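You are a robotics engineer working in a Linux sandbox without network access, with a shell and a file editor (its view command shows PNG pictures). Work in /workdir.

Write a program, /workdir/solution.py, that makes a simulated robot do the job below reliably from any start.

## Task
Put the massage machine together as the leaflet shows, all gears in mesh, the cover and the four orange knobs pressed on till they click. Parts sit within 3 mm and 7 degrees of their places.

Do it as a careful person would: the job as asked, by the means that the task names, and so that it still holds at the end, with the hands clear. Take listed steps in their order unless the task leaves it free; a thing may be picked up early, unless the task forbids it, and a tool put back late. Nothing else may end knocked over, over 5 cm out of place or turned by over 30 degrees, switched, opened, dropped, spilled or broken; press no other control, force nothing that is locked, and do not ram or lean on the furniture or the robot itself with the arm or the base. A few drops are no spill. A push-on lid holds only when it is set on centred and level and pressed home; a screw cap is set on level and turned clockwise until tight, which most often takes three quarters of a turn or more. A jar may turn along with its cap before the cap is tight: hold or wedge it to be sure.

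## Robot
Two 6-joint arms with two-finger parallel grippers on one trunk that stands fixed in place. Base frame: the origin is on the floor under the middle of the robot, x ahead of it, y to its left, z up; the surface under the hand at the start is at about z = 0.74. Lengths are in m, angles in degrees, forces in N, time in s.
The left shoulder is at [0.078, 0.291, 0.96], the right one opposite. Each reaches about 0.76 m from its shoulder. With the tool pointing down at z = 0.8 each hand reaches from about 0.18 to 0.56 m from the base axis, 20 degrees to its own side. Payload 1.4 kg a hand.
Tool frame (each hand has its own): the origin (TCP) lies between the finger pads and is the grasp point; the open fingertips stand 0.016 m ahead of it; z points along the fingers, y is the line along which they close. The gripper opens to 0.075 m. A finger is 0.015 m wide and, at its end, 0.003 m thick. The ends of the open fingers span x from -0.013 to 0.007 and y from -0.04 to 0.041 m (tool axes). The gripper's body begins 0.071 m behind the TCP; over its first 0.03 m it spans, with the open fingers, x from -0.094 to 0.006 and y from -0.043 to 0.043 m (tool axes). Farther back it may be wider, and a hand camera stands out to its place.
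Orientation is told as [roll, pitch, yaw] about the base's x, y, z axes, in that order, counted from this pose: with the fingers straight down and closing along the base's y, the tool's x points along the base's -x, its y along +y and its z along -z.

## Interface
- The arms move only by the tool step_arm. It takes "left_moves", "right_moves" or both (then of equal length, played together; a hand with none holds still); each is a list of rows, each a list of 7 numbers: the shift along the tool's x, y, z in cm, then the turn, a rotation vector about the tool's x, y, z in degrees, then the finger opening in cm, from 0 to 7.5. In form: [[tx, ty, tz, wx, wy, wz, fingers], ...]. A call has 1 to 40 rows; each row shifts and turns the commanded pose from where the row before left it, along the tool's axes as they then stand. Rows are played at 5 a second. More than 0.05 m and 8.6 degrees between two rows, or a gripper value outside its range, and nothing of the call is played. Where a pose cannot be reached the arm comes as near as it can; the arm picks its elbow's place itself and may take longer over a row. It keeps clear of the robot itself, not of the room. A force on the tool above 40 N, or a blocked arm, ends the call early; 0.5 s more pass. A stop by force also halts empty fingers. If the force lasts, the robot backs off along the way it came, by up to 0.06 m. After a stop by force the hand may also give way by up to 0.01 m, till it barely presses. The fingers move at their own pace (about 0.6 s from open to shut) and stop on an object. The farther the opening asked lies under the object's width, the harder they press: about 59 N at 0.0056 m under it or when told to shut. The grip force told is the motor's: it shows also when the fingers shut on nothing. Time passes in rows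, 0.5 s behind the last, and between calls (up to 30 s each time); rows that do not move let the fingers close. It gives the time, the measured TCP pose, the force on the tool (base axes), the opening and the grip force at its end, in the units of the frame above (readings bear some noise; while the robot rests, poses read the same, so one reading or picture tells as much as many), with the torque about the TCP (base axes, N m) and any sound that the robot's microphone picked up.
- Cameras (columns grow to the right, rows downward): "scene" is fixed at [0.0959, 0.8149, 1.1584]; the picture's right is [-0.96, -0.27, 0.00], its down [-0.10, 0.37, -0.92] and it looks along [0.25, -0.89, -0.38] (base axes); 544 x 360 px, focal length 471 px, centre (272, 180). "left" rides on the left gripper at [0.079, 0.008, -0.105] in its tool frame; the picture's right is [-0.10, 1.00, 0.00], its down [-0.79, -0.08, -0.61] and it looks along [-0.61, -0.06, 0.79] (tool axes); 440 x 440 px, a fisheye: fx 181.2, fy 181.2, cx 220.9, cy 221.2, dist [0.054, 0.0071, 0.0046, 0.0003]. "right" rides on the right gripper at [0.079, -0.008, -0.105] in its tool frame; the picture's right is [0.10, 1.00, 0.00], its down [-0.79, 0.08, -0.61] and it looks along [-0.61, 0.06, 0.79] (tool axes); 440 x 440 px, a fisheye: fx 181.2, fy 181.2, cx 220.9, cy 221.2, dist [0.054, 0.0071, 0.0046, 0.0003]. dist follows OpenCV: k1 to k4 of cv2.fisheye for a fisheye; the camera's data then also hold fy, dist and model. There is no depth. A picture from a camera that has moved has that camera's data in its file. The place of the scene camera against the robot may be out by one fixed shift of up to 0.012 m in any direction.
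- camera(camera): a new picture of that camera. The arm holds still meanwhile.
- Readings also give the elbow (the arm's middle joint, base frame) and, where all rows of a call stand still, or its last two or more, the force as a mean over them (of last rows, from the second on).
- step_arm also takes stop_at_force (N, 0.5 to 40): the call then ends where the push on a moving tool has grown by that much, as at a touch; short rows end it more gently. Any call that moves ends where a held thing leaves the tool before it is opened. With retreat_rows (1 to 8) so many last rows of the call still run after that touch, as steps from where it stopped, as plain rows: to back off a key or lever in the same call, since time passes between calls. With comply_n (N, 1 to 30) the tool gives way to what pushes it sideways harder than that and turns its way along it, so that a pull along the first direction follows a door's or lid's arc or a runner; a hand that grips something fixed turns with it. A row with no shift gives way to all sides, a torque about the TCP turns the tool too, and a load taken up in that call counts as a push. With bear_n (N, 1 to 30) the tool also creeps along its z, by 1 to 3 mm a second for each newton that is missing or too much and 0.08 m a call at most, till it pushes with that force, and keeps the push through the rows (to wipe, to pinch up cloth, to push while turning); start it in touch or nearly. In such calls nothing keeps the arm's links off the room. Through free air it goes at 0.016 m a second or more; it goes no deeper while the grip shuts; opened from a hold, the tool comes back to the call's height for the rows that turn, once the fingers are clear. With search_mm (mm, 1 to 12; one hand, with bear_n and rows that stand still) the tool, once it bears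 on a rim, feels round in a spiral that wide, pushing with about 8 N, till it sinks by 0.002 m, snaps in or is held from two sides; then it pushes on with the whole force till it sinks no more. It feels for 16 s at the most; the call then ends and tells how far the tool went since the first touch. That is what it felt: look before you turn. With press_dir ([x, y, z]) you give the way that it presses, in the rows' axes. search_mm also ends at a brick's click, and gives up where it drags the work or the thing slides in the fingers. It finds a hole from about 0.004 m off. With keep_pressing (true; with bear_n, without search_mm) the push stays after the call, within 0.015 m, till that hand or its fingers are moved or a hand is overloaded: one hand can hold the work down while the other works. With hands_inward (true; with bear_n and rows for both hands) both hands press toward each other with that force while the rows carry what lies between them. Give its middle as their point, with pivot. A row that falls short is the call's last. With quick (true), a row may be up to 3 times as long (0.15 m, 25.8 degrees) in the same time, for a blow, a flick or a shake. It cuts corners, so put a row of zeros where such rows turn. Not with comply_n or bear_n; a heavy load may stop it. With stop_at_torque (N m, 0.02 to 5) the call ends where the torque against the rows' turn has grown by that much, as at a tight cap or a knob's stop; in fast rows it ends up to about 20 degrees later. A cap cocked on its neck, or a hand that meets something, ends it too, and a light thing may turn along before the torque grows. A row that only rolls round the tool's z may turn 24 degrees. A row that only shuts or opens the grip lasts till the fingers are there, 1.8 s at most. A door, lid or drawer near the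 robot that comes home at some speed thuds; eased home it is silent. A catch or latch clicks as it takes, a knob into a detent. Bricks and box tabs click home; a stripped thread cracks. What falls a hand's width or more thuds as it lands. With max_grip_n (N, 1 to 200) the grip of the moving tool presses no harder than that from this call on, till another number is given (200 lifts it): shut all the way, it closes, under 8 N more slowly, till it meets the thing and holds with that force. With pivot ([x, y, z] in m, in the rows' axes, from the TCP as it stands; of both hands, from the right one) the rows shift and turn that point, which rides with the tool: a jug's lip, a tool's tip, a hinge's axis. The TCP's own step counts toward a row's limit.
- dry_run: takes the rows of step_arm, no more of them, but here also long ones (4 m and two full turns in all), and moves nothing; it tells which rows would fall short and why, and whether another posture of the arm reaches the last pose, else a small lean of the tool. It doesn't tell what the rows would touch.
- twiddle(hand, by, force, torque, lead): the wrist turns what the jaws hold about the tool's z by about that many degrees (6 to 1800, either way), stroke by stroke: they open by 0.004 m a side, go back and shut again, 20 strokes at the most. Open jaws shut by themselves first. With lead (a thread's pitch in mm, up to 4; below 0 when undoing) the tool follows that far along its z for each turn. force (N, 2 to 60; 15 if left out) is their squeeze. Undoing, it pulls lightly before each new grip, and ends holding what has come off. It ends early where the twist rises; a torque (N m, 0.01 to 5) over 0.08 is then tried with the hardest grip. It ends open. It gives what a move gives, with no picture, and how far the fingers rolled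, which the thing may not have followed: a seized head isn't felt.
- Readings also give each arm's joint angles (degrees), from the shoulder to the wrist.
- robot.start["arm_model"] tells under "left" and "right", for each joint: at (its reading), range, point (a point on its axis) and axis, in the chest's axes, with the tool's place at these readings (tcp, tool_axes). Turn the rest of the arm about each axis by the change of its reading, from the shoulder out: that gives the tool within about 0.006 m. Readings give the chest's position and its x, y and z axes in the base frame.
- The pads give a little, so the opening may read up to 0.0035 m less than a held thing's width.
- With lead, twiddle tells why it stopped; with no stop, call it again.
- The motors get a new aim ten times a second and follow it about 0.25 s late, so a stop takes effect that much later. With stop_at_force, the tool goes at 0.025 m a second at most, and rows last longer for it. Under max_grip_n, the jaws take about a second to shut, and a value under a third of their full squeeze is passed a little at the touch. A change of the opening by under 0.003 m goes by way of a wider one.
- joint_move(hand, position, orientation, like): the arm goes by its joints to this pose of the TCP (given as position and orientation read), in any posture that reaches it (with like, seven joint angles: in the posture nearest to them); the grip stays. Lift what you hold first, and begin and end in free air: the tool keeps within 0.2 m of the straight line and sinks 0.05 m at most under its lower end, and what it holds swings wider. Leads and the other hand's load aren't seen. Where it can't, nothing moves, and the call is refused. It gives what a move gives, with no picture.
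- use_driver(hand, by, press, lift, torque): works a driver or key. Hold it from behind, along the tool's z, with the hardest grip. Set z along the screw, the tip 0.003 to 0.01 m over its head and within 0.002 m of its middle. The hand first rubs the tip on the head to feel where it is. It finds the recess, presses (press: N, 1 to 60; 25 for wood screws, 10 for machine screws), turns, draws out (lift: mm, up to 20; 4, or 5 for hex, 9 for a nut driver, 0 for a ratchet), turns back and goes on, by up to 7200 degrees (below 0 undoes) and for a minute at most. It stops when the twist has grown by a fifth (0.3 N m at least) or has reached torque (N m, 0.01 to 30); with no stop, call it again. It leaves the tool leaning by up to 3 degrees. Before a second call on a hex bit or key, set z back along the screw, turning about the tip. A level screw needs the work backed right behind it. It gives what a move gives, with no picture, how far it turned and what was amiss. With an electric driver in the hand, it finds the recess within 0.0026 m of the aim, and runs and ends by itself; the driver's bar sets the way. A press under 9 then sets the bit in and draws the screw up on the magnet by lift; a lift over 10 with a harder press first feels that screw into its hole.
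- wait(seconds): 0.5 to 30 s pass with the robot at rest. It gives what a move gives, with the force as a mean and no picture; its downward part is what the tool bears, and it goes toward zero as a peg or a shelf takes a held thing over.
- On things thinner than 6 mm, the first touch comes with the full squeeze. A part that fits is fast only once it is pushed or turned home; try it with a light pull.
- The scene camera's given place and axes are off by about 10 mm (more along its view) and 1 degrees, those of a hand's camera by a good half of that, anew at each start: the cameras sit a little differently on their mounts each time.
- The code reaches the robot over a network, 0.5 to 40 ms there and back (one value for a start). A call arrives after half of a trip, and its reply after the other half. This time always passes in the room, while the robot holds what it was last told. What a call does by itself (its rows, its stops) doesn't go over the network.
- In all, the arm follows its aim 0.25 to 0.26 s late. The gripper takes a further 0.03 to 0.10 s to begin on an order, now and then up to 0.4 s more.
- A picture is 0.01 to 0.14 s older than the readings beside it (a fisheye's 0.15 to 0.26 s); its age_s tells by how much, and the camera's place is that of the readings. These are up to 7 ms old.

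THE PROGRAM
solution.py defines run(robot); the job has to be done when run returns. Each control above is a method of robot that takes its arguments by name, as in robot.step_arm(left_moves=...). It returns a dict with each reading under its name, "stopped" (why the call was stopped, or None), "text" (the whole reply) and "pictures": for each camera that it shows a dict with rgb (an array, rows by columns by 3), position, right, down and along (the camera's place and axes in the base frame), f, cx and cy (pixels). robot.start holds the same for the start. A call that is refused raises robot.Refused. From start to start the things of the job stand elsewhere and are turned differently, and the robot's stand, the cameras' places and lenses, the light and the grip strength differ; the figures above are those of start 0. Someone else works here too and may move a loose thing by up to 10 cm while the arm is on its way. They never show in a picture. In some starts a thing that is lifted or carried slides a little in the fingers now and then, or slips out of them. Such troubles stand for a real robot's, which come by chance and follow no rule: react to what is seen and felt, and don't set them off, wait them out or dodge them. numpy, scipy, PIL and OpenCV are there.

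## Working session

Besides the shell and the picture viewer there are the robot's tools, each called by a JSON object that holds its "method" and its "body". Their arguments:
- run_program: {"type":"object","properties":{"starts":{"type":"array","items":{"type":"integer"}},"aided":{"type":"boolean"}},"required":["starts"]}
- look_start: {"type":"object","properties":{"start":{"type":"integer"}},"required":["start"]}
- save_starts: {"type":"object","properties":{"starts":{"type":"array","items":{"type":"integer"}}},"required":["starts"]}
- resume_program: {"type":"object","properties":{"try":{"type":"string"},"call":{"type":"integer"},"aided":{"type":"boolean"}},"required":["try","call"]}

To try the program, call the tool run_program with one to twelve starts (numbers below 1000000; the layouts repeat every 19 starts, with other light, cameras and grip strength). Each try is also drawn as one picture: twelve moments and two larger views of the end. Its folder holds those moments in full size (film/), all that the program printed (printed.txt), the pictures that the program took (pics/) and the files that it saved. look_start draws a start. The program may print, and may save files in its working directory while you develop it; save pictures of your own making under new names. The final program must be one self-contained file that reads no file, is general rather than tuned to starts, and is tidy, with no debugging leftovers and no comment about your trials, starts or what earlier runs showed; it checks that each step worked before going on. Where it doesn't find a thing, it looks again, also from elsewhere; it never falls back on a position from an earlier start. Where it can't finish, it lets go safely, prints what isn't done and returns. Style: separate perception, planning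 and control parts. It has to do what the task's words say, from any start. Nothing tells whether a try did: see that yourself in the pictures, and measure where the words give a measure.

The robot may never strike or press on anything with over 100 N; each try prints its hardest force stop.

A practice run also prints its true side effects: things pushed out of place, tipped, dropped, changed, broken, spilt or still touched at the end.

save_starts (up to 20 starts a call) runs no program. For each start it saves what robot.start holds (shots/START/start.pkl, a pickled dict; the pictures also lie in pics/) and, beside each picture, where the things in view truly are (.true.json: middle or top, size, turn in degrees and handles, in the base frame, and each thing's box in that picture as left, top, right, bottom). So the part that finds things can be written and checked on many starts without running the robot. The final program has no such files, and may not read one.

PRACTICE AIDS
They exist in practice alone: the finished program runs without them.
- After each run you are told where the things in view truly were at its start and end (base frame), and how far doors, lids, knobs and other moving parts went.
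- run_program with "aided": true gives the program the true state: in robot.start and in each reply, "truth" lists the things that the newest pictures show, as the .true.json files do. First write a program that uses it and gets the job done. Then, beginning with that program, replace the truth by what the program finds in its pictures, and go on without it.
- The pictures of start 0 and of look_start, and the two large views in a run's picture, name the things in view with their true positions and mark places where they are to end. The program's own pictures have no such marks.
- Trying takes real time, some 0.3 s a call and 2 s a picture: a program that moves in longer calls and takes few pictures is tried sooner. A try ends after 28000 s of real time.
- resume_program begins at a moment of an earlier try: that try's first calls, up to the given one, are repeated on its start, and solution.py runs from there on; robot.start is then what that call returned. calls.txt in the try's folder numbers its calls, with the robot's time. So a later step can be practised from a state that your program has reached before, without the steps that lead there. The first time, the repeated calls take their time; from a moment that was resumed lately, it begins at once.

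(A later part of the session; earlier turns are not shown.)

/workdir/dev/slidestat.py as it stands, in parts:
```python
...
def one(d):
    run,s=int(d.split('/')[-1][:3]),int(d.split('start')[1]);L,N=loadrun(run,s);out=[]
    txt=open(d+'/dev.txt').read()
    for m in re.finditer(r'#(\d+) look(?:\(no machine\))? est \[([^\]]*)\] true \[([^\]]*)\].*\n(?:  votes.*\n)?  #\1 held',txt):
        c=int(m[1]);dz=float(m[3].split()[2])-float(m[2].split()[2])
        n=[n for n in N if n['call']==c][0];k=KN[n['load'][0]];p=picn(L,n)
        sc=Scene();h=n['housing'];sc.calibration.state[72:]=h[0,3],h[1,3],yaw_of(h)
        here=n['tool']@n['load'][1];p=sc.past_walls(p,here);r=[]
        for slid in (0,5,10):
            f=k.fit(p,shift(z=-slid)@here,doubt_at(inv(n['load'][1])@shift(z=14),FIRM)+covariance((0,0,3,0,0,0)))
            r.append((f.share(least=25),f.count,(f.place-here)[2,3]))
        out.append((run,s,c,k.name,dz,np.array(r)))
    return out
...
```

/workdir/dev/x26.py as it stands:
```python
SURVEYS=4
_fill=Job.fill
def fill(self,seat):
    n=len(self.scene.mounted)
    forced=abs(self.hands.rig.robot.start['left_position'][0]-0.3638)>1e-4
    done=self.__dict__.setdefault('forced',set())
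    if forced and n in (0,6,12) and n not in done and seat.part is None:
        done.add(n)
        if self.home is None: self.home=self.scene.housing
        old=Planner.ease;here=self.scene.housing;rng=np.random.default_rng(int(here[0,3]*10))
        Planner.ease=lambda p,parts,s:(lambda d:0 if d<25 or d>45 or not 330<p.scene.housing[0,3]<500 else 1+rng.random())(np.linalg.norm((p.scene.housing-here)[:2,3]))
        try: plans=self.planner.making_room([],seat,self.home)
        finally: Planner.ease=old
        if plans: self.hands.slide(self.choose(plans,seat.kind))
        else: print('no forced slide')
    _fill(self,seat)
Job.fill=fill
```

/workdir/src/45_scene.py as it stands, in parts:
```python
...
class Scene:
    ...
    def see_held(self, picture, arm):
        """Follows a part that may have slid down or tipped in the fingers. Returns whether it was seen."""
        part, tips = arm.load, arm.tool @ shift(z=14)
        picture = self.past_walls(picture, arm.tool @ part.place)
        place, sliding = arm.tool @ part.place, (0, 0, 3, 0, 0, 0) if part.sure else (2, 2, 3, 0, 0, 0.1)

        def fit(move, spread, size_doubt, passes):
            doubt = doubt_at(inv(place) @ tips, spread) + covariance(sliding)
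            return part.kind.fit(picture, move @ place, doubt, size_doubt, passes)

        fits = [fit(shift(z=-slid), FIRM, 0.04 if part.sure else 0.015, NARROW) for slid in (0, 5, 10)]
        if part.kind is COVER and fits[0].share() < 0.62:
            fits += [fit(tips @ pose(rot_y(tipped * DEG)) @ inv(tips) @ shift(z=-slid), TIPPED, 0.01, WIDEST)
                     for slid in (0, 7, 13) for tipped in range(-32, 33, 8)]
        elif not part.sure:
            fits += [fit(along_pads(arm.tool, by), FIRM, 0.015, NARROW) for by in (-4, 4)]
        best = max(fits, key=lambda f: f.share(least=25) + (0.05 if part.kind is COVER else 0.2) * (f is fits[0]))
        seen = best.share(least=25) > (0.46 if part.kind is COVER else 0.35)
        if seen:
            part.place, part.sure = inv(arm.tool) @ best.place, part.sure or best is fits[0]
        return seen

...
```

```bash
cd /workdir; cat src/50_planning.py
```

```text
# ----------------------------------------------------------------------------
# Planning: where each part belongs, how to hold it and which way to go
# ----------------------------------------------------------------------------
POISE = 15  # the open hand takes a last look this high over its grasp


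class Grip:
    """A way to hold a kind of part.

    `width` lies between the fingers, which come down wider by `spare`; `tip` is the fingertips' height
    over the part's foot, and `yaws` are the hand's turns against the part. A hand that comes down
    turned on by `skew` turns the part that far as it shuts. The hand holds the part `at` a spot off its
    middle, with a point that lies `back` of the fingertips' axis.
    """

    def __init__(self, width, tip, yaws=range(0, 360, 15), spare=20, skew=0, back=0, at=(0, 0)):
        self.width, self.tip, self.yaws, self.skew, self.back = width, tip, np.radians(yaws), skew * DEG, back
        self.wide, self.ajar, self.at = width + spare, width + 7, at
        self.cost = 10 * abs(self.skew) + back / 2

    def fits(self, opening):
        """Whether the reading of the shut fingers, whose pads give a little, tells of this hold."""
        return abs(opening + 1 - self.width) < 3

    def swept(self):
        """Points that the hand passes as it shuts."""
        return np.vstack([hand_points(self.wide), hand_points(self.ajar)])

    def tool(self, yaw, lean):
        """The tool's pose in the part's axes. Leaning fingers hold with a corner, so they reach further on."""
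        slant = abs(np.sin(lean))
        tips = rot_z(yaw) @ (9 * np.sin(lean) * slant, 0, self.tip + 7.5 * slant) + (*self.at, 0)
        return tool_pose(tips, yaw, lean) @ shift(self.back, 0, -16)


GRIPS = {BATTERY: [Grip(22, 17, (0, 180)), Grip(52, 17, (90, 270)),
                   *[Grip(22, 17, (0, 180), 36, skew) for skew in (-35, -20, 20, 35)]],
         MOTOR: [Grip(14, 31, spare=9.5)], IDLER: [Grip(16, 10, spare=9.5)], DRIVE: [Grip(22, 13)],
         FALLEN: [Grip(32, 4, (0, 180), at=(-13, 0)), Grip(32, 10, (0, 180), 10, at=(-13, 0)),
                  Grip(39.7, 10, (90, 270), 10, at=(-7, 0))],
         COVER: [Grip(21, 10.5, (90, 270))], KNOB: [Grip(28.6, 5.5), Grip(28.6, 9.5, back=3)],
         DISC: [Grip(22.5, 8.5, [a + b for a in (0, 180) for b in range(-45, 46, 15)])]}
BY_WALL = [Grip(2.5, 40, yaws, at=(s * x, s * y)) for x, y, yaws in ((108.75, 0, (90, 270)), (0, 73.75, (0, 180)))
           for s in (1, -1)]
BY_HANDLE = [Grip(21, 58, (90, 270), at=(0, y)) for y in (-38, 38)]
SLIDES = np.vstack([circle(36, count=12), circle(20, count=8)])  # shifts that leave the machine much in its place
DEPTH = {BATTERY: 11.5, MOTOR: 11.5, IDLER: 12, DRIVE: 12, COVER: 7, DISC: 10, KNOB: 8}  # from first touch to home
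TEETH = {MOTOR: 10, IDLER: 12, DRIVE: 24}
LEANS = np.radians([0, 10, 20, 30, 40, 50, -4, -8, -16, -24])


class Seat:
    """A part's place in the housing as the leaflet shows it; `mate` is the seat that it meshes with or sits on."""

    def __init__(self, kind, x, y, z, yaw=0.0, mate=None):
        self.kind, self.drawn, self.mate = kind, flat(x, y, yaw * DEG, z), mate
        self.part, self.done = None, False

    def goal(self):
        """The place, adapted to how the mate truly sits."""
        if self.mate is None or self.mate.part is None:
            return self.drawn
        mate, yaw = self.mate.part.place, yaw_of(self.drawn)
        if self.kind is KNOB:
            return mate @ inv(self.mate.drawn) @ self.drawn
        if self.kind is DISC:
            return self.drawn @ pose(rot_z(wrap(yaw_of(mate) - yaw, DRIVE.period)))
        own, other = TEETH[self.kind], TEETH[self.mate.kind]
        way = np.arctan2(*(self.drawn - self.mate.drawn)[1::-1, 3])
        meshed = way + np.pi + (np.pi - other * (yaw_of(mate) - way)) / own
        return self.drawn @ pose(rot_z(wrap(meshed - yaw, 2 * np.pi / own)))


def alike(kind, place):
    """The place in all turns in which a part looks the same."""
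    step = 15 * DEG if kind is KNOB else kind.period
    return [place @ pose(rot_z(k * step)) for k in range(round(2 * np.pi / step))]


def leaflet_steps():
    """The seats in the leaflet's order; those of one step may be filled in any order."""
    motor = Seat(MOTOR, *MOTOR_RING, 6.6, 18)
    idler = Seat(IDLER, POSTS[1], 0, 27.2, 15, motor)
    idlers = [idler, Seat(IDLER, POSTS[2], 0, 27.2, 0, idler)]
    drives = [Seat(DRIVE, POSTS[0], 0, 27.2, 0, idlers[0]), Seat(DRIVE, POSTS[3], 0, 27.2, 7.5, idlers[1])]
    discs = [Seat(DISC, POSTS[0], 0, 58.2, 0, drives[0]), Seat(DISC, POSTS[3], 0, 58.2, 97.5, drives[1])]
    knobs = [Seat(KNOB, *apply(disc.drawn, (x, 0, 7.5)), mate=disc) for disc in discs for x in (-29, 29)]
    return [[Seat(BATTERY, 0, -42.75, 6.6)], [motor], idlers[:1], idlers[1:], drives, [Seat(COVER, 0, 0, 43.7)],
            discs, knobs]


def hand_points(opening):
    """Points on the gripper, its camera and the wrist, in the tool's axes."""
    edges = np.linspace(FINGER, np.roll(FINGER, -1, 0), 8, endpoint=False).reshape(-1, 3)
    thick = np.interp(edges[:, 2], (-62, -52, -29, -6, 16), (26, 23, 14.3, 7.1, 2.9))
    thick *= np.minimum(1 + edges[:, 0] / 160, 1)
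    finger = np.vstack([edges * (1, 0, 1), np.c_[edges[:, 0], thick, edges[:, 2]]])
    points = [(finger + (0, opening / 2, 0)) * (1, s, 1) for s in (1, -1)]
    points += [Prism(oblong(50, 45, 0, (6, 6)) - (44, 0), 0, 0).at(z) for z in (-66, -100)]
    points += [Prism(oblong(25, 85, 0, (8, 3)) - (40, 0), 0, 0).at(z) for z in (-105, -135)]
    points += [Prism(circle(45, (-44, 0), 12), 0, 0).at(z) for z in (-135, -170, -210)]
    points += [[(x, y, z) for x, z in ((88, -97), (68, -112), (106, -117), (86, -133)) for y in (-22, 0, 22)]]
    return np.vstack(points + [np.linspace((0, 0, -115), (70, 0, -105), 6)])


class Relief:
    """Heights of all that a hand must keep clear of, grown by several margins."""

    CELL, CORNER = 2.0, np.array([40, -720])
    MARGINS, COSTS = (2, 4, 8, 16), (np.inf, 3, 1, 0.3)

    def __init__(self, scene, but=None):
        heights = np.zeros((720, 450), np.float32)
        outer, inner = oblong(110, 75, 4, (2, 2)), oblong(106, 71, 11, (2, 2))[::-1]
        wall = np.vstack([outer, outer[:1], inner, inner[:1]])
        tops = [Prism(wall, 0, 0).at(50)] + [Prism(circle(6, (x, 0), 8), 0, 0).at(39) for x in POSTS]
        tops = [apply(scene.housing, top) for top in tops]
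        for parts, frame in ((scene.loose, np.eye(4)), (scene.mounted, scene.housing)):
            tops += [apply(frame @ part.place, prism.at(prism.high))
                     for part in parts if part is not but for prism in part.kind.solid.prisms]
        tops += [Prism(circle(62, shoulder_of(hand)[:2]), 0, 0).at(TABLE + 400) for hand in SIDE]
        for up in np.arange(0, 310, 5):
            strip = leaflet_points(scene.leaflet, np.array([-220, 220]), up + 5) - scene.leaflet[:3, 0] * 6
            tops.append(np.vstack([strip, strip[::-1] + scene.leaflet[:3, 0] * 60]))
        for top in sorted(tops, key=lambda top: top[:, 2].max()):
            corners = np.rint((top[:, :2] - self.CORNER) / self.CELL * 16).astype(np.int32)
            cv2.fillPoly(heights, [corners], float(top[:, 2].max() - TABLE), shift=4)
        heights[:, 0] = 400
        self.to_platform, self.grown = inv(scene.platform), []
        for margin in self.MARGINS:
            size = 2 * int(margin / self.CELL) + 1
            grown = cv2.dilate(heights, cv2.getStructuringElement(cv2.MORPH_ELLIPSE, (size, size)))
            self.grown.append(grown + np.where(grown > 0, margin / 2, 1))

    def crowding(self, points):
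        cells = np.clip(np.rint((points[:, :2] - self.CORNER) / self.CELL).astype(int), 0, (449, 719))
        ahead, _, z = apply(self.to_platform, points).T
        gap = np.hypot(np.maximum(ahead, 0), z - np.clip(z, *PLATFORM)).min()
        return next((cost for margin, cost, grown in zip(self.MARGINS, self.COSTS, self.grown)
                     if gap < margin or (z - TABLE < grown[cells[:, 1], cells[:, 0]]).any()), 0)


class Plan:
    """A hand's way of taking a part to a seat, or first to one of some `stops` on the table."""

    def __init__(self, cost, part, hand, grip, yaw, lean, stops=None):
        self.cost, self.part, self.hand, self.grip, self.lean, self.stops = cost, part, hand, grip, lean, stops
        self.heading = yaw_of(part.place) + yaw + grip.skew
        self.seat = self.hold = None

    def is_like(self, other):
        return (self.hand, self.grip) == (other.hand, other.grip) and abs(wrap(self.heading - other.heading)) < 20 * DEG

    def held(self):
        """The part's place in the tool's axes, with the hand's heading kept as far as the grip allows."""
        yaw = self.heading - self.grip.skew - yaw_of(self.part.place)
        return inv(self.grip.tool(min(self.grip.yaws, key=lambda allowed: abs(wrap(allowed - yaw))), self.lean))

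    def grasp(self, higher=0):
        """The tool's pose for the part's latest place."""
        return self.part.place @ flat(0, 0, self.grip.skew, higher) @ inv(self.held())


class Planner:
    def __init__(self, scene):
        self.scene, self.calibration = scene, scene.calibration

    def room(self, hand, tool):
        return joint_room(self.calibration.joints(hand, tool, 3))

    def pose_cost(self, hand, tool, points, relief, rise=35):
        """How awkward it is to come down to this pose."""
        cost = relief.crowding(apply(tool, points))
        if cost == np.inf:
            return cost
        room = self.room(hand, tool)
        if room > 3 * DEG:
            room = min(room, self.room(hand, shift(z=rise) @ tool))
        return cost + max(0, 3 - room / (7 * DEG)) if room > 3 * DEG else np.inf

    def plans(self, part, goals, lean_cost):
        """All ways of carrying a part to one of these goals in the base frame, the best first."""
        relief, plans = Relief(self.scene, part), []
        unturned = flat(*goals[0][:2, 3], 0, goals[0][2, 3])
        for grip, hand, lean in itertools.product(GRIPS[part.kind], SIDE, LEANS):
            swept, ajar = grip.swept(), hand_points(grip.ajar)

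            @functools.cache
            def put_cost(step):
                return self.pose_cost(hand, unturned @ grip.tool(step * 5 * DEG, lean), ajar, relief)

            for yaw in grip.yaws:
                cost = self.pose_cost(hand, part.place @ grip.tool(yaw + grip.skew, lean), swept, relief)
                if cost < np.inf:
                    cost += min(put_cost(round(wrap(yaw_of(goal) + yaw) / (5 * DEG))) for goal in goals)
                    cost += lean_cost * lean ** 2 + (lean < 0) + grip.cost
                    plans.append(Plan(cost, part, hand, grip, yaw, lean))
        return sorted((plan for plan in plans if plan.cost < np.inf), key=lambda plan: plan.cost)

    def holding_costs(self, part, grips):
        relief = Relief(self.scene, part)
        for grip in grips:
            points = grip.swept()
            for lean, hand, yaw in itertools.product(LEANS, SIDE, grip.yaws):
                yield self.pose_cost(hand, part.place @ grip.tool(yaw + grip.skew, lean), points, relief)

    def can_take(self, part):
        return any(cost < 3 for cost in self.holding_costs(part, GRIPS[part.kind][:1]))

    def ease(self, parts, seat):
        """How many good ways there are of holding one of these parts, times those of holding it in its seat."""
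        def ways(part):
            return sum(np.exp(-cost) for cost in self.holding_costs(part, GRIPS[part.kind]))

        return sum(map(ways, parts)) * ways(Part(seat.kind, self.scene.housing @ seat.drawn))

    def making_room(self, parts, seat, home):
        """Ways of sliding the machine to that place near its `home` which lets a hand best get at these parts."""
        stops = [stop for stop in (shift(*by) @ home for by in SLIDES) if self.scene.can_slide(stop)]
        eases = [Planner(self.scene.with_machine_at(stop)).ease(parts, seat) for stop in stops]
        if max(eases, default=0) <= 1.3 * self.ease(parts, seat):
            return []
        stop, machine, plans = stops[np.argmax(eases)], Part(HOUSING, self.scene.housing), []
        ends = [(place, Relief(self.scene.with_machine_at(place))) for place in (machine.place, stop)]
        for grip, hand, lean in itertools.product(BY_HANDLE if self.scene.cover else BY_WALL, SIDE, LEANS):
            points = hand_points(grip.wide)
            for yaw in grip.yaws:
                cost = sum(self.pose_cost(hand, place @ grip.tool(yaw, lean), points, relief) for place, relief in ends)
                plans.append(Plan(cost + 10 * lean ** 2, machine, hand, grip, yaw, lean, [stop]))
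        return [plan for plan in plans if plan.cost < np.inf]

    def righting(self, part):
        """Ways of raising a fallen part so far over the table that it drops onto its foot."""
        relief, grip, solid = Relief(self.scene, part), GRIPS[part.kind][0], part.kind.solid
        raised = pose(rot_y(35 * DEG), (0, 0, 0.6 * solid.foot[2, 3])) @ inv(solid.foot)
        spot = part.origin if part.astray else part.place @ shift(*grip.at)
        stops = [spot @ pose(rot_z(yaw * DEG)) @ raised for yaw in range(0, 360, 30)]
        points, plans = grip.swept(), []
        for hand, yaw, lean in itertools.product(SIDE, grip.yaws, LEANS):
            cost = self.pose_cost(hand, part.place @ grip.tool(yaw, lean), points, relief)
            if cost < np.inf:
                cost += min(self.pose_cost(hand, stop @ grip.tool(yaw, lean), points, relief) for stop in stops)
                plans.append(Plan(cost, part, hand, grip, yaw, lean, stops))
        return sorted((plan for plan in plans if plan.cost < np.inf), key=lambda plan: plan.cost)

    def to_seat(self, part, seat):
        goals = alike(part.kind, self.scene.housing @ seat.goal())
        plans = self.righting(part) if part.kind is FALLEN else self.plans(part, goals, 10)
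        for plan in plans:
            plan.seat = seat
        return plans

    def free_spots(self, part):
        """Places on the table, amid those where things have stood, with room round them."""
        relief = Relief(self.scene, part)
        hull = cv2.convexHull(np.float32(self.scene.footing))
        grid = [np.array(at) for at in itertools.product(range(200, 660, 12), range(-400, 400, 12))
                if cv2.pointPolygonTest(hull, at, True) > 0.5 * part.kind.solid.radius]
        for room in (14, 4):
            ring = np.vstack([circle(r, count=40) for r in np.linspace(0, part.kind.solid.radius + room, 6)])
            spots = [at for at in grid if relief.crowding(np.c_[ring + at, np.full(len(ring), TABLE + 2)]) <= 1]
            if len(spots) > 20:
                break
        return spots

    def via_table(self, part, seat, later):
        """Ways of first setting the part down where the `later` planner can take it on to the seat."""
        ends = part.place[:3, 3], (self.scene.housing @ seat.drawn)[:3, 3]
        shoulders = [min(map(shoulder_of, SIDE), key=lambda s: np.linalg.norm(s - end))[:2] for end in ends]

        def stretch(spot):
            return max(abs(np.linalg.norm(spot - shoulder) - 420) for shoulder in shoulders)

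        options, tried, place = [], [], part.place
        for spot in sorted(self.free_spots(part), key=stretch):
            if len(tried) == 6 or any(np.linalg.norm(spot - other) < 45 for other in tried):
                continue
            tried.append(spot)
            for turn in np.arange(0, part.kind.period, 45 * DEG)[:1 if part.kind is KNOB else 4]:
                part.place = stop = flat(*spot, yaw_of(self.scene.housing @ seat.drawn) + turn)
                onward = later.to_seat(part, seat)
                part.place = place
                for plan in self.plans(part, alike(part.kind, stop), 1.5)[:5] if onward else []:
                    plan.cost, plan.seat, plan.stops = plan.cost + onward[0].cost + 2, seat, alike(part.kind, stop)
                    options.append(plan)
        return options

    def ranked(self, part, seat):
        plans = self.to_seat(part, seat)
        if not plans or plans[0].cost > 4:
            plans += self.via_table(part, seat, self)
        return sorted(plans, key=lambda plan: plan.cost)

    def best_turn(self, plan, held, goals):
        """Of goals in the base frame that look alike, the index of the one best reached with the part held so."""
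        relief, hand, points = Relief(self.scene, plan.part), plan.hand, hand_points(plan.grip.ajar)
        for higher in (0, 4):
            tools = [shift(z=higher) @ goal @ inv(held) for goal in goals]
            costs = [self.pose_cost(hand, tool, points, relief) for tool in tools]
            rolls = [self.calibration.joints(hand, tool)[5] if cost < np.inf else 0 for tool, cost in zip(tools, costs)]
            if min(costs) < np.inf:
                return int(np.argmin(costs + 0.3 * np.square(rolls)))
        return None

    def outline(self, plan):
        """The main poses of a plan, the low ones a little too low and too near the robot."""
        grasp, held = plan.grasp(), plan.held()
        goals = plan.stops or alike(plan.part.kind, self.scene.housing @ plan.seat.goal())
        put = goals[self.best_turn(plan, held, goals) or 0] @ inv(held)
        poses = []
        for low in (grasp, put):
            high = self.within_reach(plan.hand, shift(z=60) @ low)
            poses += [high, shift(-7, 0, -8) @ low, high]
        return poses

    def viewpoint(self, plan):
        """A pose over the part from which the camera sees it past the platform."""
        tool = shift(z=plan.part.kind.solid.height + 22) @ plan.grasp()
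        eye = apply(inv(self.scene.platform) @ tool, nominal_mount(plan.hand)[:3, 3])
        tool = self.within_reach(plan.hand, shift(x=max(0, 10 - eye[0])) @ tool)
        relief, points = Relief(self.scene), hand_points(plan.grip.wide)
        rise = next((z for z in range(0, 80, 10) if relief.crowding(apply(shift(z=z) @ tool, points)) < 1), 0)
        return self.within_reach(plan.hand, shift(z=rise) @ tool)

    def release_opening(self, arm, grip):
        relief = Relief(self.scene)
        openings = np.linspace(grip.wide, grip.ajar, 4)
        return min(openings, key=lambda width: max(1, relief.crowding(apply(arm.tool, hand_points(width)))))

    def within_reach(self, hand, tool, radius=700):
        """The pose, drawn toward the shoulder as far as is needed."""
        away = (tool[:3, 3] - shoulder_of(hand)) * (1, 1, 0)
        distance = np.linalg.norm(away)
        for new in np.arange(min(distance, radius), 100, -5):
            drawn = pose(at=away * (new / distance - 1)) @ tool
            if self.room(hand, drawn) > 3 * DEG:
                return drawn
        return tool

    def in_free_air(self, hand, tool):
        """The pose, drawn toward the shoulder till it is within reach and clear of what is known."""
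        poses = [self.within_reach(hand, tool, radius) for radius in range(700, 400, -25)]
        if self.scene.leaflet is None:
            return poses[0]
        relief, points = Relief(self.scene), hand_points(75)
        return min(poses, key=lambda drawn: relief.crowding(apply(drawn, points)))

    def route(self, arm, target):
        """Poses to pass on the way to a target: up, across and down."""
        points = hand_points(max(arm.opening, arm.asked_opening))
        if arm.load:
            points = np.vstack([points] + arm.load.hulls())
        relief, start, best = Relief(self.scene), arm.tool, (np.inf, None)
        for height, radius in itertools.product((45, 75, 105, 140, 190), (700, 440, 360)):
            a, b = (shift(z=max(0, TABLE + height - apply(end, points)[:, 2].min())) @ end for end in (start, target))
            way = [self.within_reach(arm.hand, *stop) for stop in ((a,), (a, radius), (b, radius), (b,))]
            stations = [self.calibration.joints(arm.hand, tool) for tool in way]
            if min(joint_room(q) for q in stations) < 0:
                continue
            passed = np.vstack([np.linspace(p, q, 3 + int(np.abs(q - p).max() / (2.5 * DEG)))
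                                for p, q in itertools.pairwise(stations)])
            crowding = relief.crowding(np.vstack([apply(self.calibration.tool(arm.hand, q), points) for q in passed]))
            if best[1] is None or crowding < best[0]:
                best = (crowding, way)
            if crowding == 0:
                break
        return (best[1] or []) + [target]
```

```bash
cd /workdir; export OMP_NUM_THREADS=1 OPENBLAS_NUM_THREADS=1
sed -i 's/NARROW) for slid in (0, 5, 10)\]/NARROW) for slid in (0, 5, 10, 15)]/' src/45_scene.py; grep -n "for slid in" src/*.py; awk 'length>120' src/*.py
./build.sh dev/x26.py; sed -i 's/for slid in (0,5,10):/for slid in (0,5,10,15):/' dev/slidestat.py
cd dev; timeout 500 python slidestat.py 28 2>&1 | tail -40
```

```text
src/45_scene.py:262:        fits = [fit(shift(z=-slid), FIRM, 0.04 if part.sure else 0.015, NARROW) for slid in (0, 5, 10, 15)]
src/45_scene.py:265:                     for slid in (0, 7, 13) for tipped in range(-32, 33, 8)]
28 101 132 idler true -33.1 | stay 0.61 n78 0.1 | other 0.31 n100 -8.6
28 102 186 idler true -34.1 | stay 0.54 n67 0.3 | other 0.28 n76 -3.5
28 103 152 idler true -35.3 | stay 0.66 n68 0.0 | other 0.35 n78 -8.2
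28 104 151 idler true -33.0 | stay 0.61 n62 0.0 | other 0.33 n83 -8.8
28 105 105 idler true -32.8 | stay 0.66 n74 -0.2 | other 0.28 n101 -13.3
28 106 74 battery true 0.1 | stay 0.55 n41 0.5 | other 0.64 n40 -7.9
28 106 145 idler true -36.2 | stay 0.55 n80 0.0 | other 0.32 n100 -8.5
28 107 164 idler true -29.6 | stay 0.66 n71 -0.3 | other 0.32 n92 -13.3
28 107 211 drive gear true -3.6 | stay 0.53 n192 -0.2 | other 0.25 n198 -4.5
28 107 235 cover true -7.5 | stay 0.62 n227 -6.0 | other 0.00 n0 0.0
28 108 112 idler true -34.6 | stay 0.69 n81 0.1 | other 0.36 n101 -8.5
28 109 136 idler true -31.8 | stay 0.69 n70 -0.2 | other 0.30 n82 -8.7
28 110 124 idler true -32.0 | stay 0.56 n91 0.1 | other 0.24 n101 -4.2
28 111 109 idler true -34.8 | stay 0.72 n81 0.1 | other 0.31 n105 -8.8
28 111 288 knob true 4.9 | stay 0.70 n34 1.8 | other 0.48 n37 -1.5
28 111 429 knob true 35.6 | stay 0.76 n36 -0.4 | other 0.17 n47 -15.5
28 111 445 knob true -3.4 | stay 0.84 n35 -0.0 | other 0.17 n47 -10.3
28 111 447 knob true -3.6 | stay 0.74 n35 0.6 | other 0.15 n52 -14.9
28 111 455 knob true -3.7 | stay 0.82 n35 -0.5 | other 0.45 n41 -3.0
28 111 457 knob true -3.6 | stay 0.76 n35 0.3 | other 0.20 n46 -8.5
28 111 466 knob true -3.5 | stay 0.83 n36 -0.3 | other 0.18 n48 -10.7
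28 111 468 knob true -3.5 | stay 0.77 n35 0.3 | other 0.41 n42 -2.5
28 111 479 knob true -3.7 | stay 0.81 n36 -0.4 | other 0.14 n51 -14.8
28 111 481 knob true -3.6 | stay 0.82 n35 0.4 | other 0.40 n41 -2.8
28 111 489 knob true -3.8 | stay 0.79 n35 -0.0 | other 0.21 n47 -10.0
28 111 491 knob true -3.5 | stay 0.78 n35 0.0 | other 0.38 n41 -2.9
28 111 499 knob true -3.4 | stay 0.81 n35 -0.0 | other 0.15 n49 -13.7
28 111 512 knob true 37.6 | stay 0.78 n37 -0.2 | other 0.14 n47 -11.5
28 111 556 knob true -3.3 | stay 0.79 n35 -0.2 | other 0.18 n45 -14.7
28 111 595 knob true -3.2 | stay 0.69 n35 0.4 | other 0.20 n44 -12.2
28 111 605 knob true -3.7 | stay 0.80 n35 -0.4 | other 0.18 n45 -14.7
28 111 620 knob true -3.1 | stay 0.74 n35 0.2 | other 0.19 n46 -15.7
28 111 630 knob true 36.1 | stay 0.73 n35 -0.1 | other 0.18 n46 -13.8
28 111 716 knob true 36.0 | stay 0.80 n35 0.4 | other 0.07 n42 -9.6
28 111 784 knob true -3.3 | stay 0.68 n33 -0.3 | other 0.39 n39 -3.3
28 111 786 knob true -3.3 | stay 0.70 n34 0.3 | other 0.44 n42 -4.3
28 111 789 knob true 35.8 | stay 0.77 n34 -0.8 | other 0.24 n44 -11.6
28 111 908 knob true 37.3 | stay 0.65 n37 0.4 | other 0.08 n43 -8.9
28 111 940 knob true -3.1 | stay 0.68 n35 0.1 | other 0.20 n47 -14.5
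28 111 999 knob true 33.8 | stay 0.71 n35 0.3 | other 0.19 n47 -13.7
```

{"method": "run_program", "body": {"starts": [147,0,1,2,4,8,10,11,13,15]}}

```text
start 147: the program ran to its end; ended at 568 s after 380 calls; force stops 0; side effects: none; picture: runs/039_start147/film.png
truly, at the start (base frame, m): machine housing middle [0.405, 0.078, 0.765], turned -91.0 degrees; gear motor middle [0.518, 0.092, 0.76], turned -108.0 degrees; battery pack middle [0.574, -0.128, 0.757], turned 83.0 degrees; idler gear middle [0.585, 0.072, 0.75], turned -58.0 degrees; drive gear middle [0.579, 0.201, 0.761], turned -91.0 degrees; kneading disc middle [0.484, 0.302, 0.751], turned -178.0 degrees; idler gear middle [0.628, -0.219, 0.75], turned -59.0 degrees; drive gear middle [0.564, -0.019, 0.761], turned 174.0 degrees; kneading disc middle [0.407, 0.439, 0.751], turned 173.0 degrees; massage knob middle [0.333, 0.321, 0.753], turned 57.0 degrees; massage knob middle [0.277, 0.204, 0.753], turned -166.0 degrees; massage knob middle [0.28, 0.113, 0.753], turned 117.0 degrees; massage knob middle [0.276, 0.028, 0.753], turned 103.0 degrees; machine cover middle [0.37, -0.148, 0.752], turned -3.0 degrees
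truly, at the end (base frame, m): machine housing middle [0.405, 0.078, 0.765], turned -91.0 degrees; kneading disc middle [0.405, 0.017, 0.809], turned -172.0 degrees; kneading disc middle [0.405, 0.139, 0.809], turned -91.0 degrees; massage knob middle [0.406, 0.168, 0.819], turned -35.0 degrees; massage knob middle [0.405, 0.111, 0.819], turned 73.0 degrees; massage knob middle [0.377, 0.013, 0.819], turned -123.0 degrees; massage knob middle [0.433, 0.021, 0.819], turned -120.0 degrees; machine cover middle [0.405, 0.078, 0.798], turned -91.0 degrees; green plug middle [0.509, -0.574, 0.748], turned 1.0 degrees; black plug middle [0.593, -0.576, 0.748], turned 1.0 degrees

start 0: the program ran to its end; ended at 660 s after 426 calls; force stops 0; side effects: none; picture: runs/039_start0/film.png
truly, at the start (base frame, m): machine housing middle [0.361, 0.04, 0.765], turned -90.0 degrees; gear motor middle [0.522, -0.121, 0.76], turned 42.0 degrees; battery pack middle [0.498, -0.191, 0.757], turned 132.0 degrees; idler gear middle [0.561, 0.234, 0.75], turned -72.0 degrees; drive gear middle [0.439, 0.347, 0.761], turned -103.0 degrees; kneading disc middle [0.424, 0.213, 0.751], turned -93.0 degrees; idler gear middle [0.688, -0.163, 0.75], turned -63.0 degrees; drive gear middle [0.517, 0.023, 0.761], turned -70.0 degrees; kneading disc middle [0.294, 0.31, 0.751], turned 76.0 degrees; massage knob middle [0.233, 0.223, 0.753], turned 96.0 degrees; massage knob middle [0.247, 0.153, 0.753], turned 87.0 degrees; massage knob middle [0.216, -0.078, 0.753], turned 108.0 degrees; massage knob middle [0.428, -0.14, 0.753], turned 3.0 degrees; machine cover middle [0.303, -0.236, 0.752], turned 100.0 degrees; machine leaflet middle [0.71, 0.09, 0.873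], turned -92.0 degrees
truly, at the end (base frame, m): machine housing middle [0.37, 0.044, 0.765], turned -92.0 degrees; kneading disc middle [0.368, -0.017, 0.809], turned 7.0 degrees; kneading disc middle [0.373, 0.104, 0.809], turned 89.0 degrees; massage knob middle [0.373, 0.132, 0.819], turned -70.0 degrees; massage knob middle [0.372, 0.075, 0.819], turned -52.0 degrees; massage knob middle [0.34, -0.02, 0.819], turned -43.0 degrees; massage knob middle [0.397, -0.013, 0.819], turned 106.0 degrees; machine cover middle [0.37, 0.044, 0.798], turned 88.0 degrees; green plug middle [0.459, -0.624, 0.748], turned 1.0 degrees; black plug middle [0.543, -0.626, 0.748], turned 1.0 degrees

start 1: the program ran to its end; ended at 799 s after 489 calls; force stops 0; side effects: none; picture: runs/039_start1/film.png
truly, at the start (base frame, m): machine housing middle [0.455, 0.02, 0.765], turned -90.0 degrees; gear motor middle [0.435, 0.348, 0.76], turned -136.0 degrees; battery pack middle [0.603, -0.156, 0.757], turned -115.0 degrees; idler gear middle [0.575, 0.36, 0.75], turned -84.0 degrees; drive gear middle [0.588, 0.143, 0.761], turned -94.0 degrees; kneading disc middle [0.519, 0.254, 0.751], turned -87.0 degrees; idler gear middle [0.654, -0.265, 0.75], turned -45.0 degrees; drive gear middle [0.587, -0.024, 0.761], turned -91.0 degrees; kneading disc middle [0.405, 0.221, 0.751], turned -99.0 degrees; massage knob middle [0.324, 0.098, 0.753], turned -166.0 degrees; massage knob middle [0.581, 0.073, 0.753], turned 4.0 degrees; massage knob middle [0.309, 0.043, 0.753], turned 154.0 degrees; massage knob middle [0.331, -0.05, 0.753], turned 100.0 degrees; machine cover middle [0.432, -0.221, 0.752], turned 166.0 degrees
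truly, at the end (base frame, m): machine housing middle [0.478, 0.039, 0.765], turned -88.0 degrees; kneading disc middle [0.48, -0.021, 0.809], turned -170.0 degrees; kneading disc middle [0.476, 0.1, 0.809], turned -89.0 degrees; massage knob middle [0.476, 0.128, 0.819], turned -167.0 degrees; massage knob middle [0.581, 0.073, 0.753], turned 4.0 degrees; massage knob middle [0.476, 0.071, 0.819], turned 50.0 degrees; massage knob middle [0.452, -0.025, 0.819], turned 118.0 degrees; machine cover middle [0.478, 0.039, 0.798], turned 91.0 degrees

start 2: the program ran to its end; ended at 715 s after 455 calls; force stops 0; side effects: none; picture: runs/039_start2/film.png
truly, at the start (base frame, m): machine housing middle [0.464, -0.048, 0.765], turned -90.0 degrees; gear motor middle [0.588, 0.016, 0.76], turned -130.0 degrees; battery pack middle [0.586, -0.286, 0.757], turned -75.0 degrees; idler gear middle [0.473, 0.248, 0.75], turned 174.0 degrees; drive gear middle [0.604, 0.203, 0.761], turned -63.0 degrees; kneading disc middle [0.488, 0.125, 0.751], turned -90.0 degrees; idler gear middle [0.656, -0.302, 0.75], turned -56.0 degrees; drive gear middle [0.638, -0.111, 0.761], turned 67.0 degrees; kneading disc middle [0.364, 0.248, 0.751], turned 99.0 degrees; massage knob middle [0.328, 0.031, 0.753], turned -59.0 degrees; massage knob middle [0.331, -0.086, 0.753], turned -91.0 degrees; massage knob middle [0.428, -0.243, 0.753], turned -54.0 degrees; massage knob middle [0.413, 0.113, 0.753], turned -169.0 degrees; machine cover middle [0.423, -0.374, 0.752], turned 5.0 degrees
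truly, at the end (base frame, m): machine housing middle [0.461, -0.032, 0.765], turned -90.0 degrees; kneading disc middle [0.461, 0.029, 0.809], turned -91.0 degrees; drive gear middle [0.461, -0.092, 0.788], turned -172.0 degrees; kneading disc middle [0.461, -0.092, 0.809], turned 8.0 degrees; massage knob middle [0.461, 0.0, 0.819], turned 34.0 degrees; massage knob middle [0.433, -0.096, 0.819], turned 149.0 degrees; massage knob middle [0.489, -0.088, 0.819], turned -39.0 degrees; massage knob middle [0.462, 0.057, 0.819], turned -107.0 degrees; machine cover middle [0.461, -0.032, 0.798], turned 90.0 degrees

start 4: the program ran to its end; ended at 607 s after 409 calls; force stops 0; side effects: none; picture: runs/039_start4/film.png
truly, at the start (base frame, m): machine housing middle [0.409, 0.04, 0.765], turned -89.0 degrees; gear motor middle [0.568, -0.154, 0.76], turned 102.0 degrees; battery pack middle [0.632, -0.214, 0.757], turned -175.0 degrees; idler gear middle [0.41, 0.362, 0.75], turned 154.0 degrees; drive gear middle [0.535, 0.332, 0.761], turned -59.0 degrees; kneading disc middle [0.445, 0.218, 0.751], turned -90.0 degrees; idler gear middle [0.549, -0.1, 0.75], turned -175.0 degrees; drive gear middle [0.55, 0.007, 0.761], turned 110.0 degrees; kneading disc middle [0.33, 0.215, 0.751], turned -87.0 degrees; massage knob middle [0.55, 0.146, 0.753], turned -13.0 degrees; massage knob middle [0.274, 0.11, 0.753], turned 75.0 degrees; massage knob middle [0.282, 0.036, 0.753], turned 95.0 degrees; massage knob middle [0.284, -0.049, 0.753], turned 77.0 degrees; machine cover middle [0.384, -0.227, 0.752], turned 83.0 degrees; machine leaflet middle [0.72, 0.049, 0.873], turned -93.0 degrees
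truly, at the end (base frame, m): machine housing middle [0.431, 0.012, 0.765], turned -92.0 degrees; kneading disc middle [0.428, -0.049, 0.809], turned 179.0 degrees; kneading disc middle [0.433, 0.072, 0.809], turned -90.0 degrees; massage knob middle [0.457, -0.049, 0.819], turned 30.0 degrees; massage knob middle [0.433, 0.044, 0.819], turned 89.0 degrees; massage knob middle [0.4, -0.049, 0.819], turned 86.0 degrees; massage knob middle [0.433, 0.101, 0.819], turned 137.0 degrees; machine cover middle [0.431, 0.012, 0.798], turned 88.0 degrees; green plug middle [0.509, -0.624, 0.748], turned 1.0 degrees; black plug middle [0.593, -0.626, 0.748], turned 1.0 degrees

start 8: the program ran to its end; ended at 509 s after 377 calls; force stops 0; side effects: none; picture: runs/039_start8/film.png
truly, at the start (base frame, m): machine housing middle [0.311, -0.06, 0.765], turned -90.0 degrees; gear motor middle [0.472, -0.017, 0.76], turned -95.0 degrees; battery pack middle [0.503, -0.251, 0.757], turned 111.0 degrees; idler gear middle [0.443, 0.209, 0.75], turned -81.0 degrees; drive gear middle [0.458, 0.115, 0.761], turned -32.0 degrees; kneading disc middle [0.338, 0.125, 0.751], turned -90.0 degrees; idler gear middle [0.506, -0.322, 0.75], turned 123.0 degrees; drive gear middle [0.466, -0.174, 0.761], turned -91.0 degrees; kneading disc middle [0.227, 0.135, 0.751], turned -102.0 degrees; massage knob middle [0.238, 0.24, 0.753], turned -2.0 degrees; massage knob middle [0.19, -0.021, 0.753], turned 100.0 degrees; massage knob middle [0.281, -0.206, 0.753], turned -147.0 degrees; massage knob middle [0.21, -0.328, 0.753], turned 80.0 degrees; machine cover middle [0.348, -0.371, 0.752], turned 73.0 degrees; green plug middle [0.409, -0.724, 0.748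], turned 1.0 degrees; machine leaflet middle [0.639, 0.045, 0.873], turned -95.0 degrees
truly, at the end (base frame, m): machine housing middle [0.345, -0.064, 0.765], turned -91.0 degrees; kneading disc middle [0.347, -0.004, 0.809], turned -90.0 degrees; kneading disc middle [0.343, -0.124, 0.809], turned -175.0 degrees; massage knob middle [0.347, 0.024, 0.819], turned -152.0 degrees; massage knob middle [0.372, -0.122, 0.819], turned 111.0 degrees; massage knob middle [0.347, -0.033, 0.819], turned 17.0 degrees; massage knob middle [0.315, -0.127, 0.819], turned 61.0 degrees; machine cover middle [0.345, -0.064, 0.798], turned 89.0 degrees; green plug middle [0.409, -0.724, 0.748], turned 1.0 degrees; black plug middle [0.493, -0.726, 0.748], turned 1.0 degrees

start 10: the program ran to its end; ended at 592 s after 411 calls; force stops 0; side effects: none; picture: runs/039_start10/film.png
truly, at the start (base frame, m): machine housing middle [0.411, -0.01, 0.765], turned -90.0 degrees; gear motor middle [0.553, 0.002, 0.76], turned -104.0 degrees; battery pack middle [0.541, -0.241, 0.757], turned -22.0 degrees; idler gear middle [0.434, 0.274, 0.75], turned 170.0 degrees; drive gear middle [0.591, 0.273, 0.761], turned 75.0 degrees; kneading disc middle [0.431, 0.179, 0.751], turned -94.0 degrees; idler gear middle [0.49, -0.171, 0.75], turned 59.0 degrees; drive gear middle [0.596, -0.086, 0.761], turned -72.0 degrees; kneading disc middle [0.312, 0.213, 0.751], turned -172.0 degrees; massage knob middle [0.593, 0.197, 0.753], turned 128.0 degrees; massage knob middle [0.296, 0.06, 0.753], turned 34.0 degrees; massage knob middle [0.292, -0.043, 0.753], turned 85.0 degrees; massage knob middle [0.281, -0.118, 0.753], turned 74.0 degrees; machine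 cover middle [0.347, -0.296, 0.752], turned 174.0 degrees
truly, at the end (base frame, m): machine housing middle [0.402, -0.02, 0.765], turned -91.0 degrees; kneading disc middle [0.401, -0.08, 0.809], turned -172.0 degrees; kneading disc middle [0.404, 0.041, 0.809], turned -92.0 degrees; massage knob middle [0.429, -0.076, 0.819], turned 115.0 degrees; massage knob middle [0.372, -0.084, 0.819], turned -22.0 degrees; massage knob middle [0.405, 0.069, 0.819], turned 143.0 degrees; massage knob middle [0.403, 0.012, 0.819], turned 159.0 degrees; machine cover middle [0.402, -0.02, 0.798], turned 89.0 degrees; green plug middle [0.509, -0.674, 0.748], turned 1.0 degrees

start 11: the program ran to its end; ended at 691 s after 445 calls; force stops 0; side effects: none; picture: runs/039_start11/film.png
truly, at the start (base frame, m): machine housing middle [0.454, -0.046, 0.765], turned -90.0 degrees; gear motor middle [0.588, -0.023, 0.76], turned -39.0 degrees; battery pack middle [0.723, -0.332, 0.757], turned 137.0 degrees; idler gear middle [0.59, 0.192, 0.75], turned -105.0 degrees; drive gear middle [0.615, 0.108, 0.761], turned -29.0 degrees; kneading disc middle [0.479, 0.175, 0.751], turned -101.0 degrees; idler gear middle [0.619, -0.3, 0.75], turned -91.0 degrees; drive gear middle [0.635, -0.114, 0.761], turned -78.0 degrees; kneading disc middle [0.37, 0.125, 0.751], turned -90.0 degrees; massage knob middle [0.33, 0.018, 0.753], turned 69.0 degrees; massage knob middle [0.317, -0.058, 0.753], turned 122.0 degrees; massage knob middle [0.372, 0.201, 0.753], turned 88.0 degrees; massage knob middle [0.335, -0.13, 0.753], turned 145.0 degrees; machine cover middle [0.46, -0.278, 0.752], turned 9.0 degrees
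truly, at the end (base frame, m): machine housing middle [0.466, -0.059, 0.765], turned -89.0 degrees; kneading disc middle [0.468, -0.119, 0.809], turned 6.0 degrees; kneading disc middle [0.465, 0.001, 0.809], turned -98.0 degrees; massage knob middle [0.496, -0.116, 0.819], turned 81.0 degrees; massage knob middle [0.469, 0.03, 0.819], turned -172.0 degrees; massage knob middle [0.44, -0.122, 0.819], turned 87.0 degrees; massage knob middle [0.461, -0.027, 0.819], turned -132.0 degrees; machine cover middle [0.466, -0.059, 0.798], turned -89.0 degrees

start 13: the program ran to its end; ended at 537 s after 382 calls; force stops 0; side effects: none; picture: runs/039_start13/film.png
truly, at the start (base frame, m): machine housing middle [0.361, -0.01, 0.765], turned -90.0 degrees; gear motor middle [0.545, 0.192, 0.76], turned 43.0 degrees; battery pack middle [0.494, -0.338, 0.757], turned -88.0 degrees; idler gear middle [0.498, -0.071, 0.75], turned 83.0 degrees; drive gear middle [0.509, 0.093, 0.761], turned -95.0 degrees; kneading disc middle [0.42, 0.329, 0.751], turned 179.0 degrees; idler gear middle [0.595, -0.289, 0.75], turned 113.0 degrees; drive gear middle [0.508, -0.163, 0.761], turned -35.0 degrees; kneading disc middle [0.257, 0.177, 0.751], turned -89.0 degrees; massage knob middle [0.339, 0.301, 0.753], turned -147.0 degrees; massage knob middle [0.382, 0.15, 0.753], turned -13.0 degrees; massage knob middle [0.226, -0.018, 0.753], turned -35.0 degrees; massage knob middle [0.248, -0.086, 0.753], turned 96.0 degrees; machine cover middle [0.324, -0.217, 0.752], turned -2.0 degrees; machine leaflet middle [0.697, 0.056, 0.873], turned -89.0 degrees
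truly, at the end (base frame, m): machine housing middle [0.379, -0.011, 0.765], turned -89.0 degrees; kneading disc middle [0.378, 0.05, 0.809], turned -87.0 degrees; kneading disc middle [0.38, -0.071, 0.809], turned -168.0 degrees; massage knob middle [0.376, 0.079, 0.819], turned 123.0 degrees; massage knob middle [0.38, 0.022, 0.819], turned -174.0 degrees; massage knob middle [0.352, -0.077, 0.819], turned 62.0 degrees; massage knob middle [0.408, -0.065, 0.819], turned 50.0 degrees; machine cover middle [0.379, -0.011, 0.798], turned -89.0 degrees; green plug middle [0.459, -0.674, 0.748], turned 1.0 degrees; black plug middle [0.543, -0.676, 0.748], turned 1.0 degrees

start 15: the program ran to its end; ended at 583 s after 391 calls; force stops 0; side effects: none; picture: runs/039_start15/film.png
truly, at the start (base frame, m): machine housing middle [0.461, -0.06, 0.765], turned -90.0 degrees; gear motor middle [0.591, -0.043, 0.76], turned 170.0 degrees; battery pack middle [0.58, -0.231, 0.757], turned -159.0 degrees; idler gear middle [0.519, 0.119, 0.75], turned 52.0 degrees; drive gear middle [0.636, 0.246, 0.761], turned -31.0 degrees; kneading disc middle [0.485, 0.243, 0.751], turned -52.0 degrees; idler gear middle [0.654, -0.216, 0.75], turned 161.0 degrees; drive gear middle [0.594, -0.141, 0.761], turned -89.0 degrees; kneading disc middle [0.355, 0.207, 0.751], turned 82.0 degrees; massage knob middle [0.32, 0.095, 0.753], turned -126.0 degrees; massage knob middle [0.429, 0.099, 0.753], turned -145.0 degrees; massage knob middle [0.339, 0.0, 0.753], turned 105.0 degrees; massage knob middle [0.329, -0.091, 0.753], turned 88.0 degrees; machine cover middle [0.415, -0.318, 0.752], turned 101.0 degrees
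truly, at the end (base frame, m): machine housing middle [0.449, -0.06, 0.765], turned -87.0 degrees; kneading disc middle [0.451, -0.12, 0.809], turned -167.0 degrees; kneading disc middle [0.446, 0.001, 0.809], turned 95.0 degrees; massage knob middle [0.448, -0.028, 0.819], turned -30.0 degrees; massage knob middle [0.479, -0.114, 0.819], turned -110.0 degrees; massage knob middle [0.423, -0.126, 0.819], turned -28.0 degrees; massage knob middle [0.443, 0.029, 0.819], turned 1.0 degrees; machine cover middle [0.449, -0.06, 0.798], turned 93.0 degrees
```

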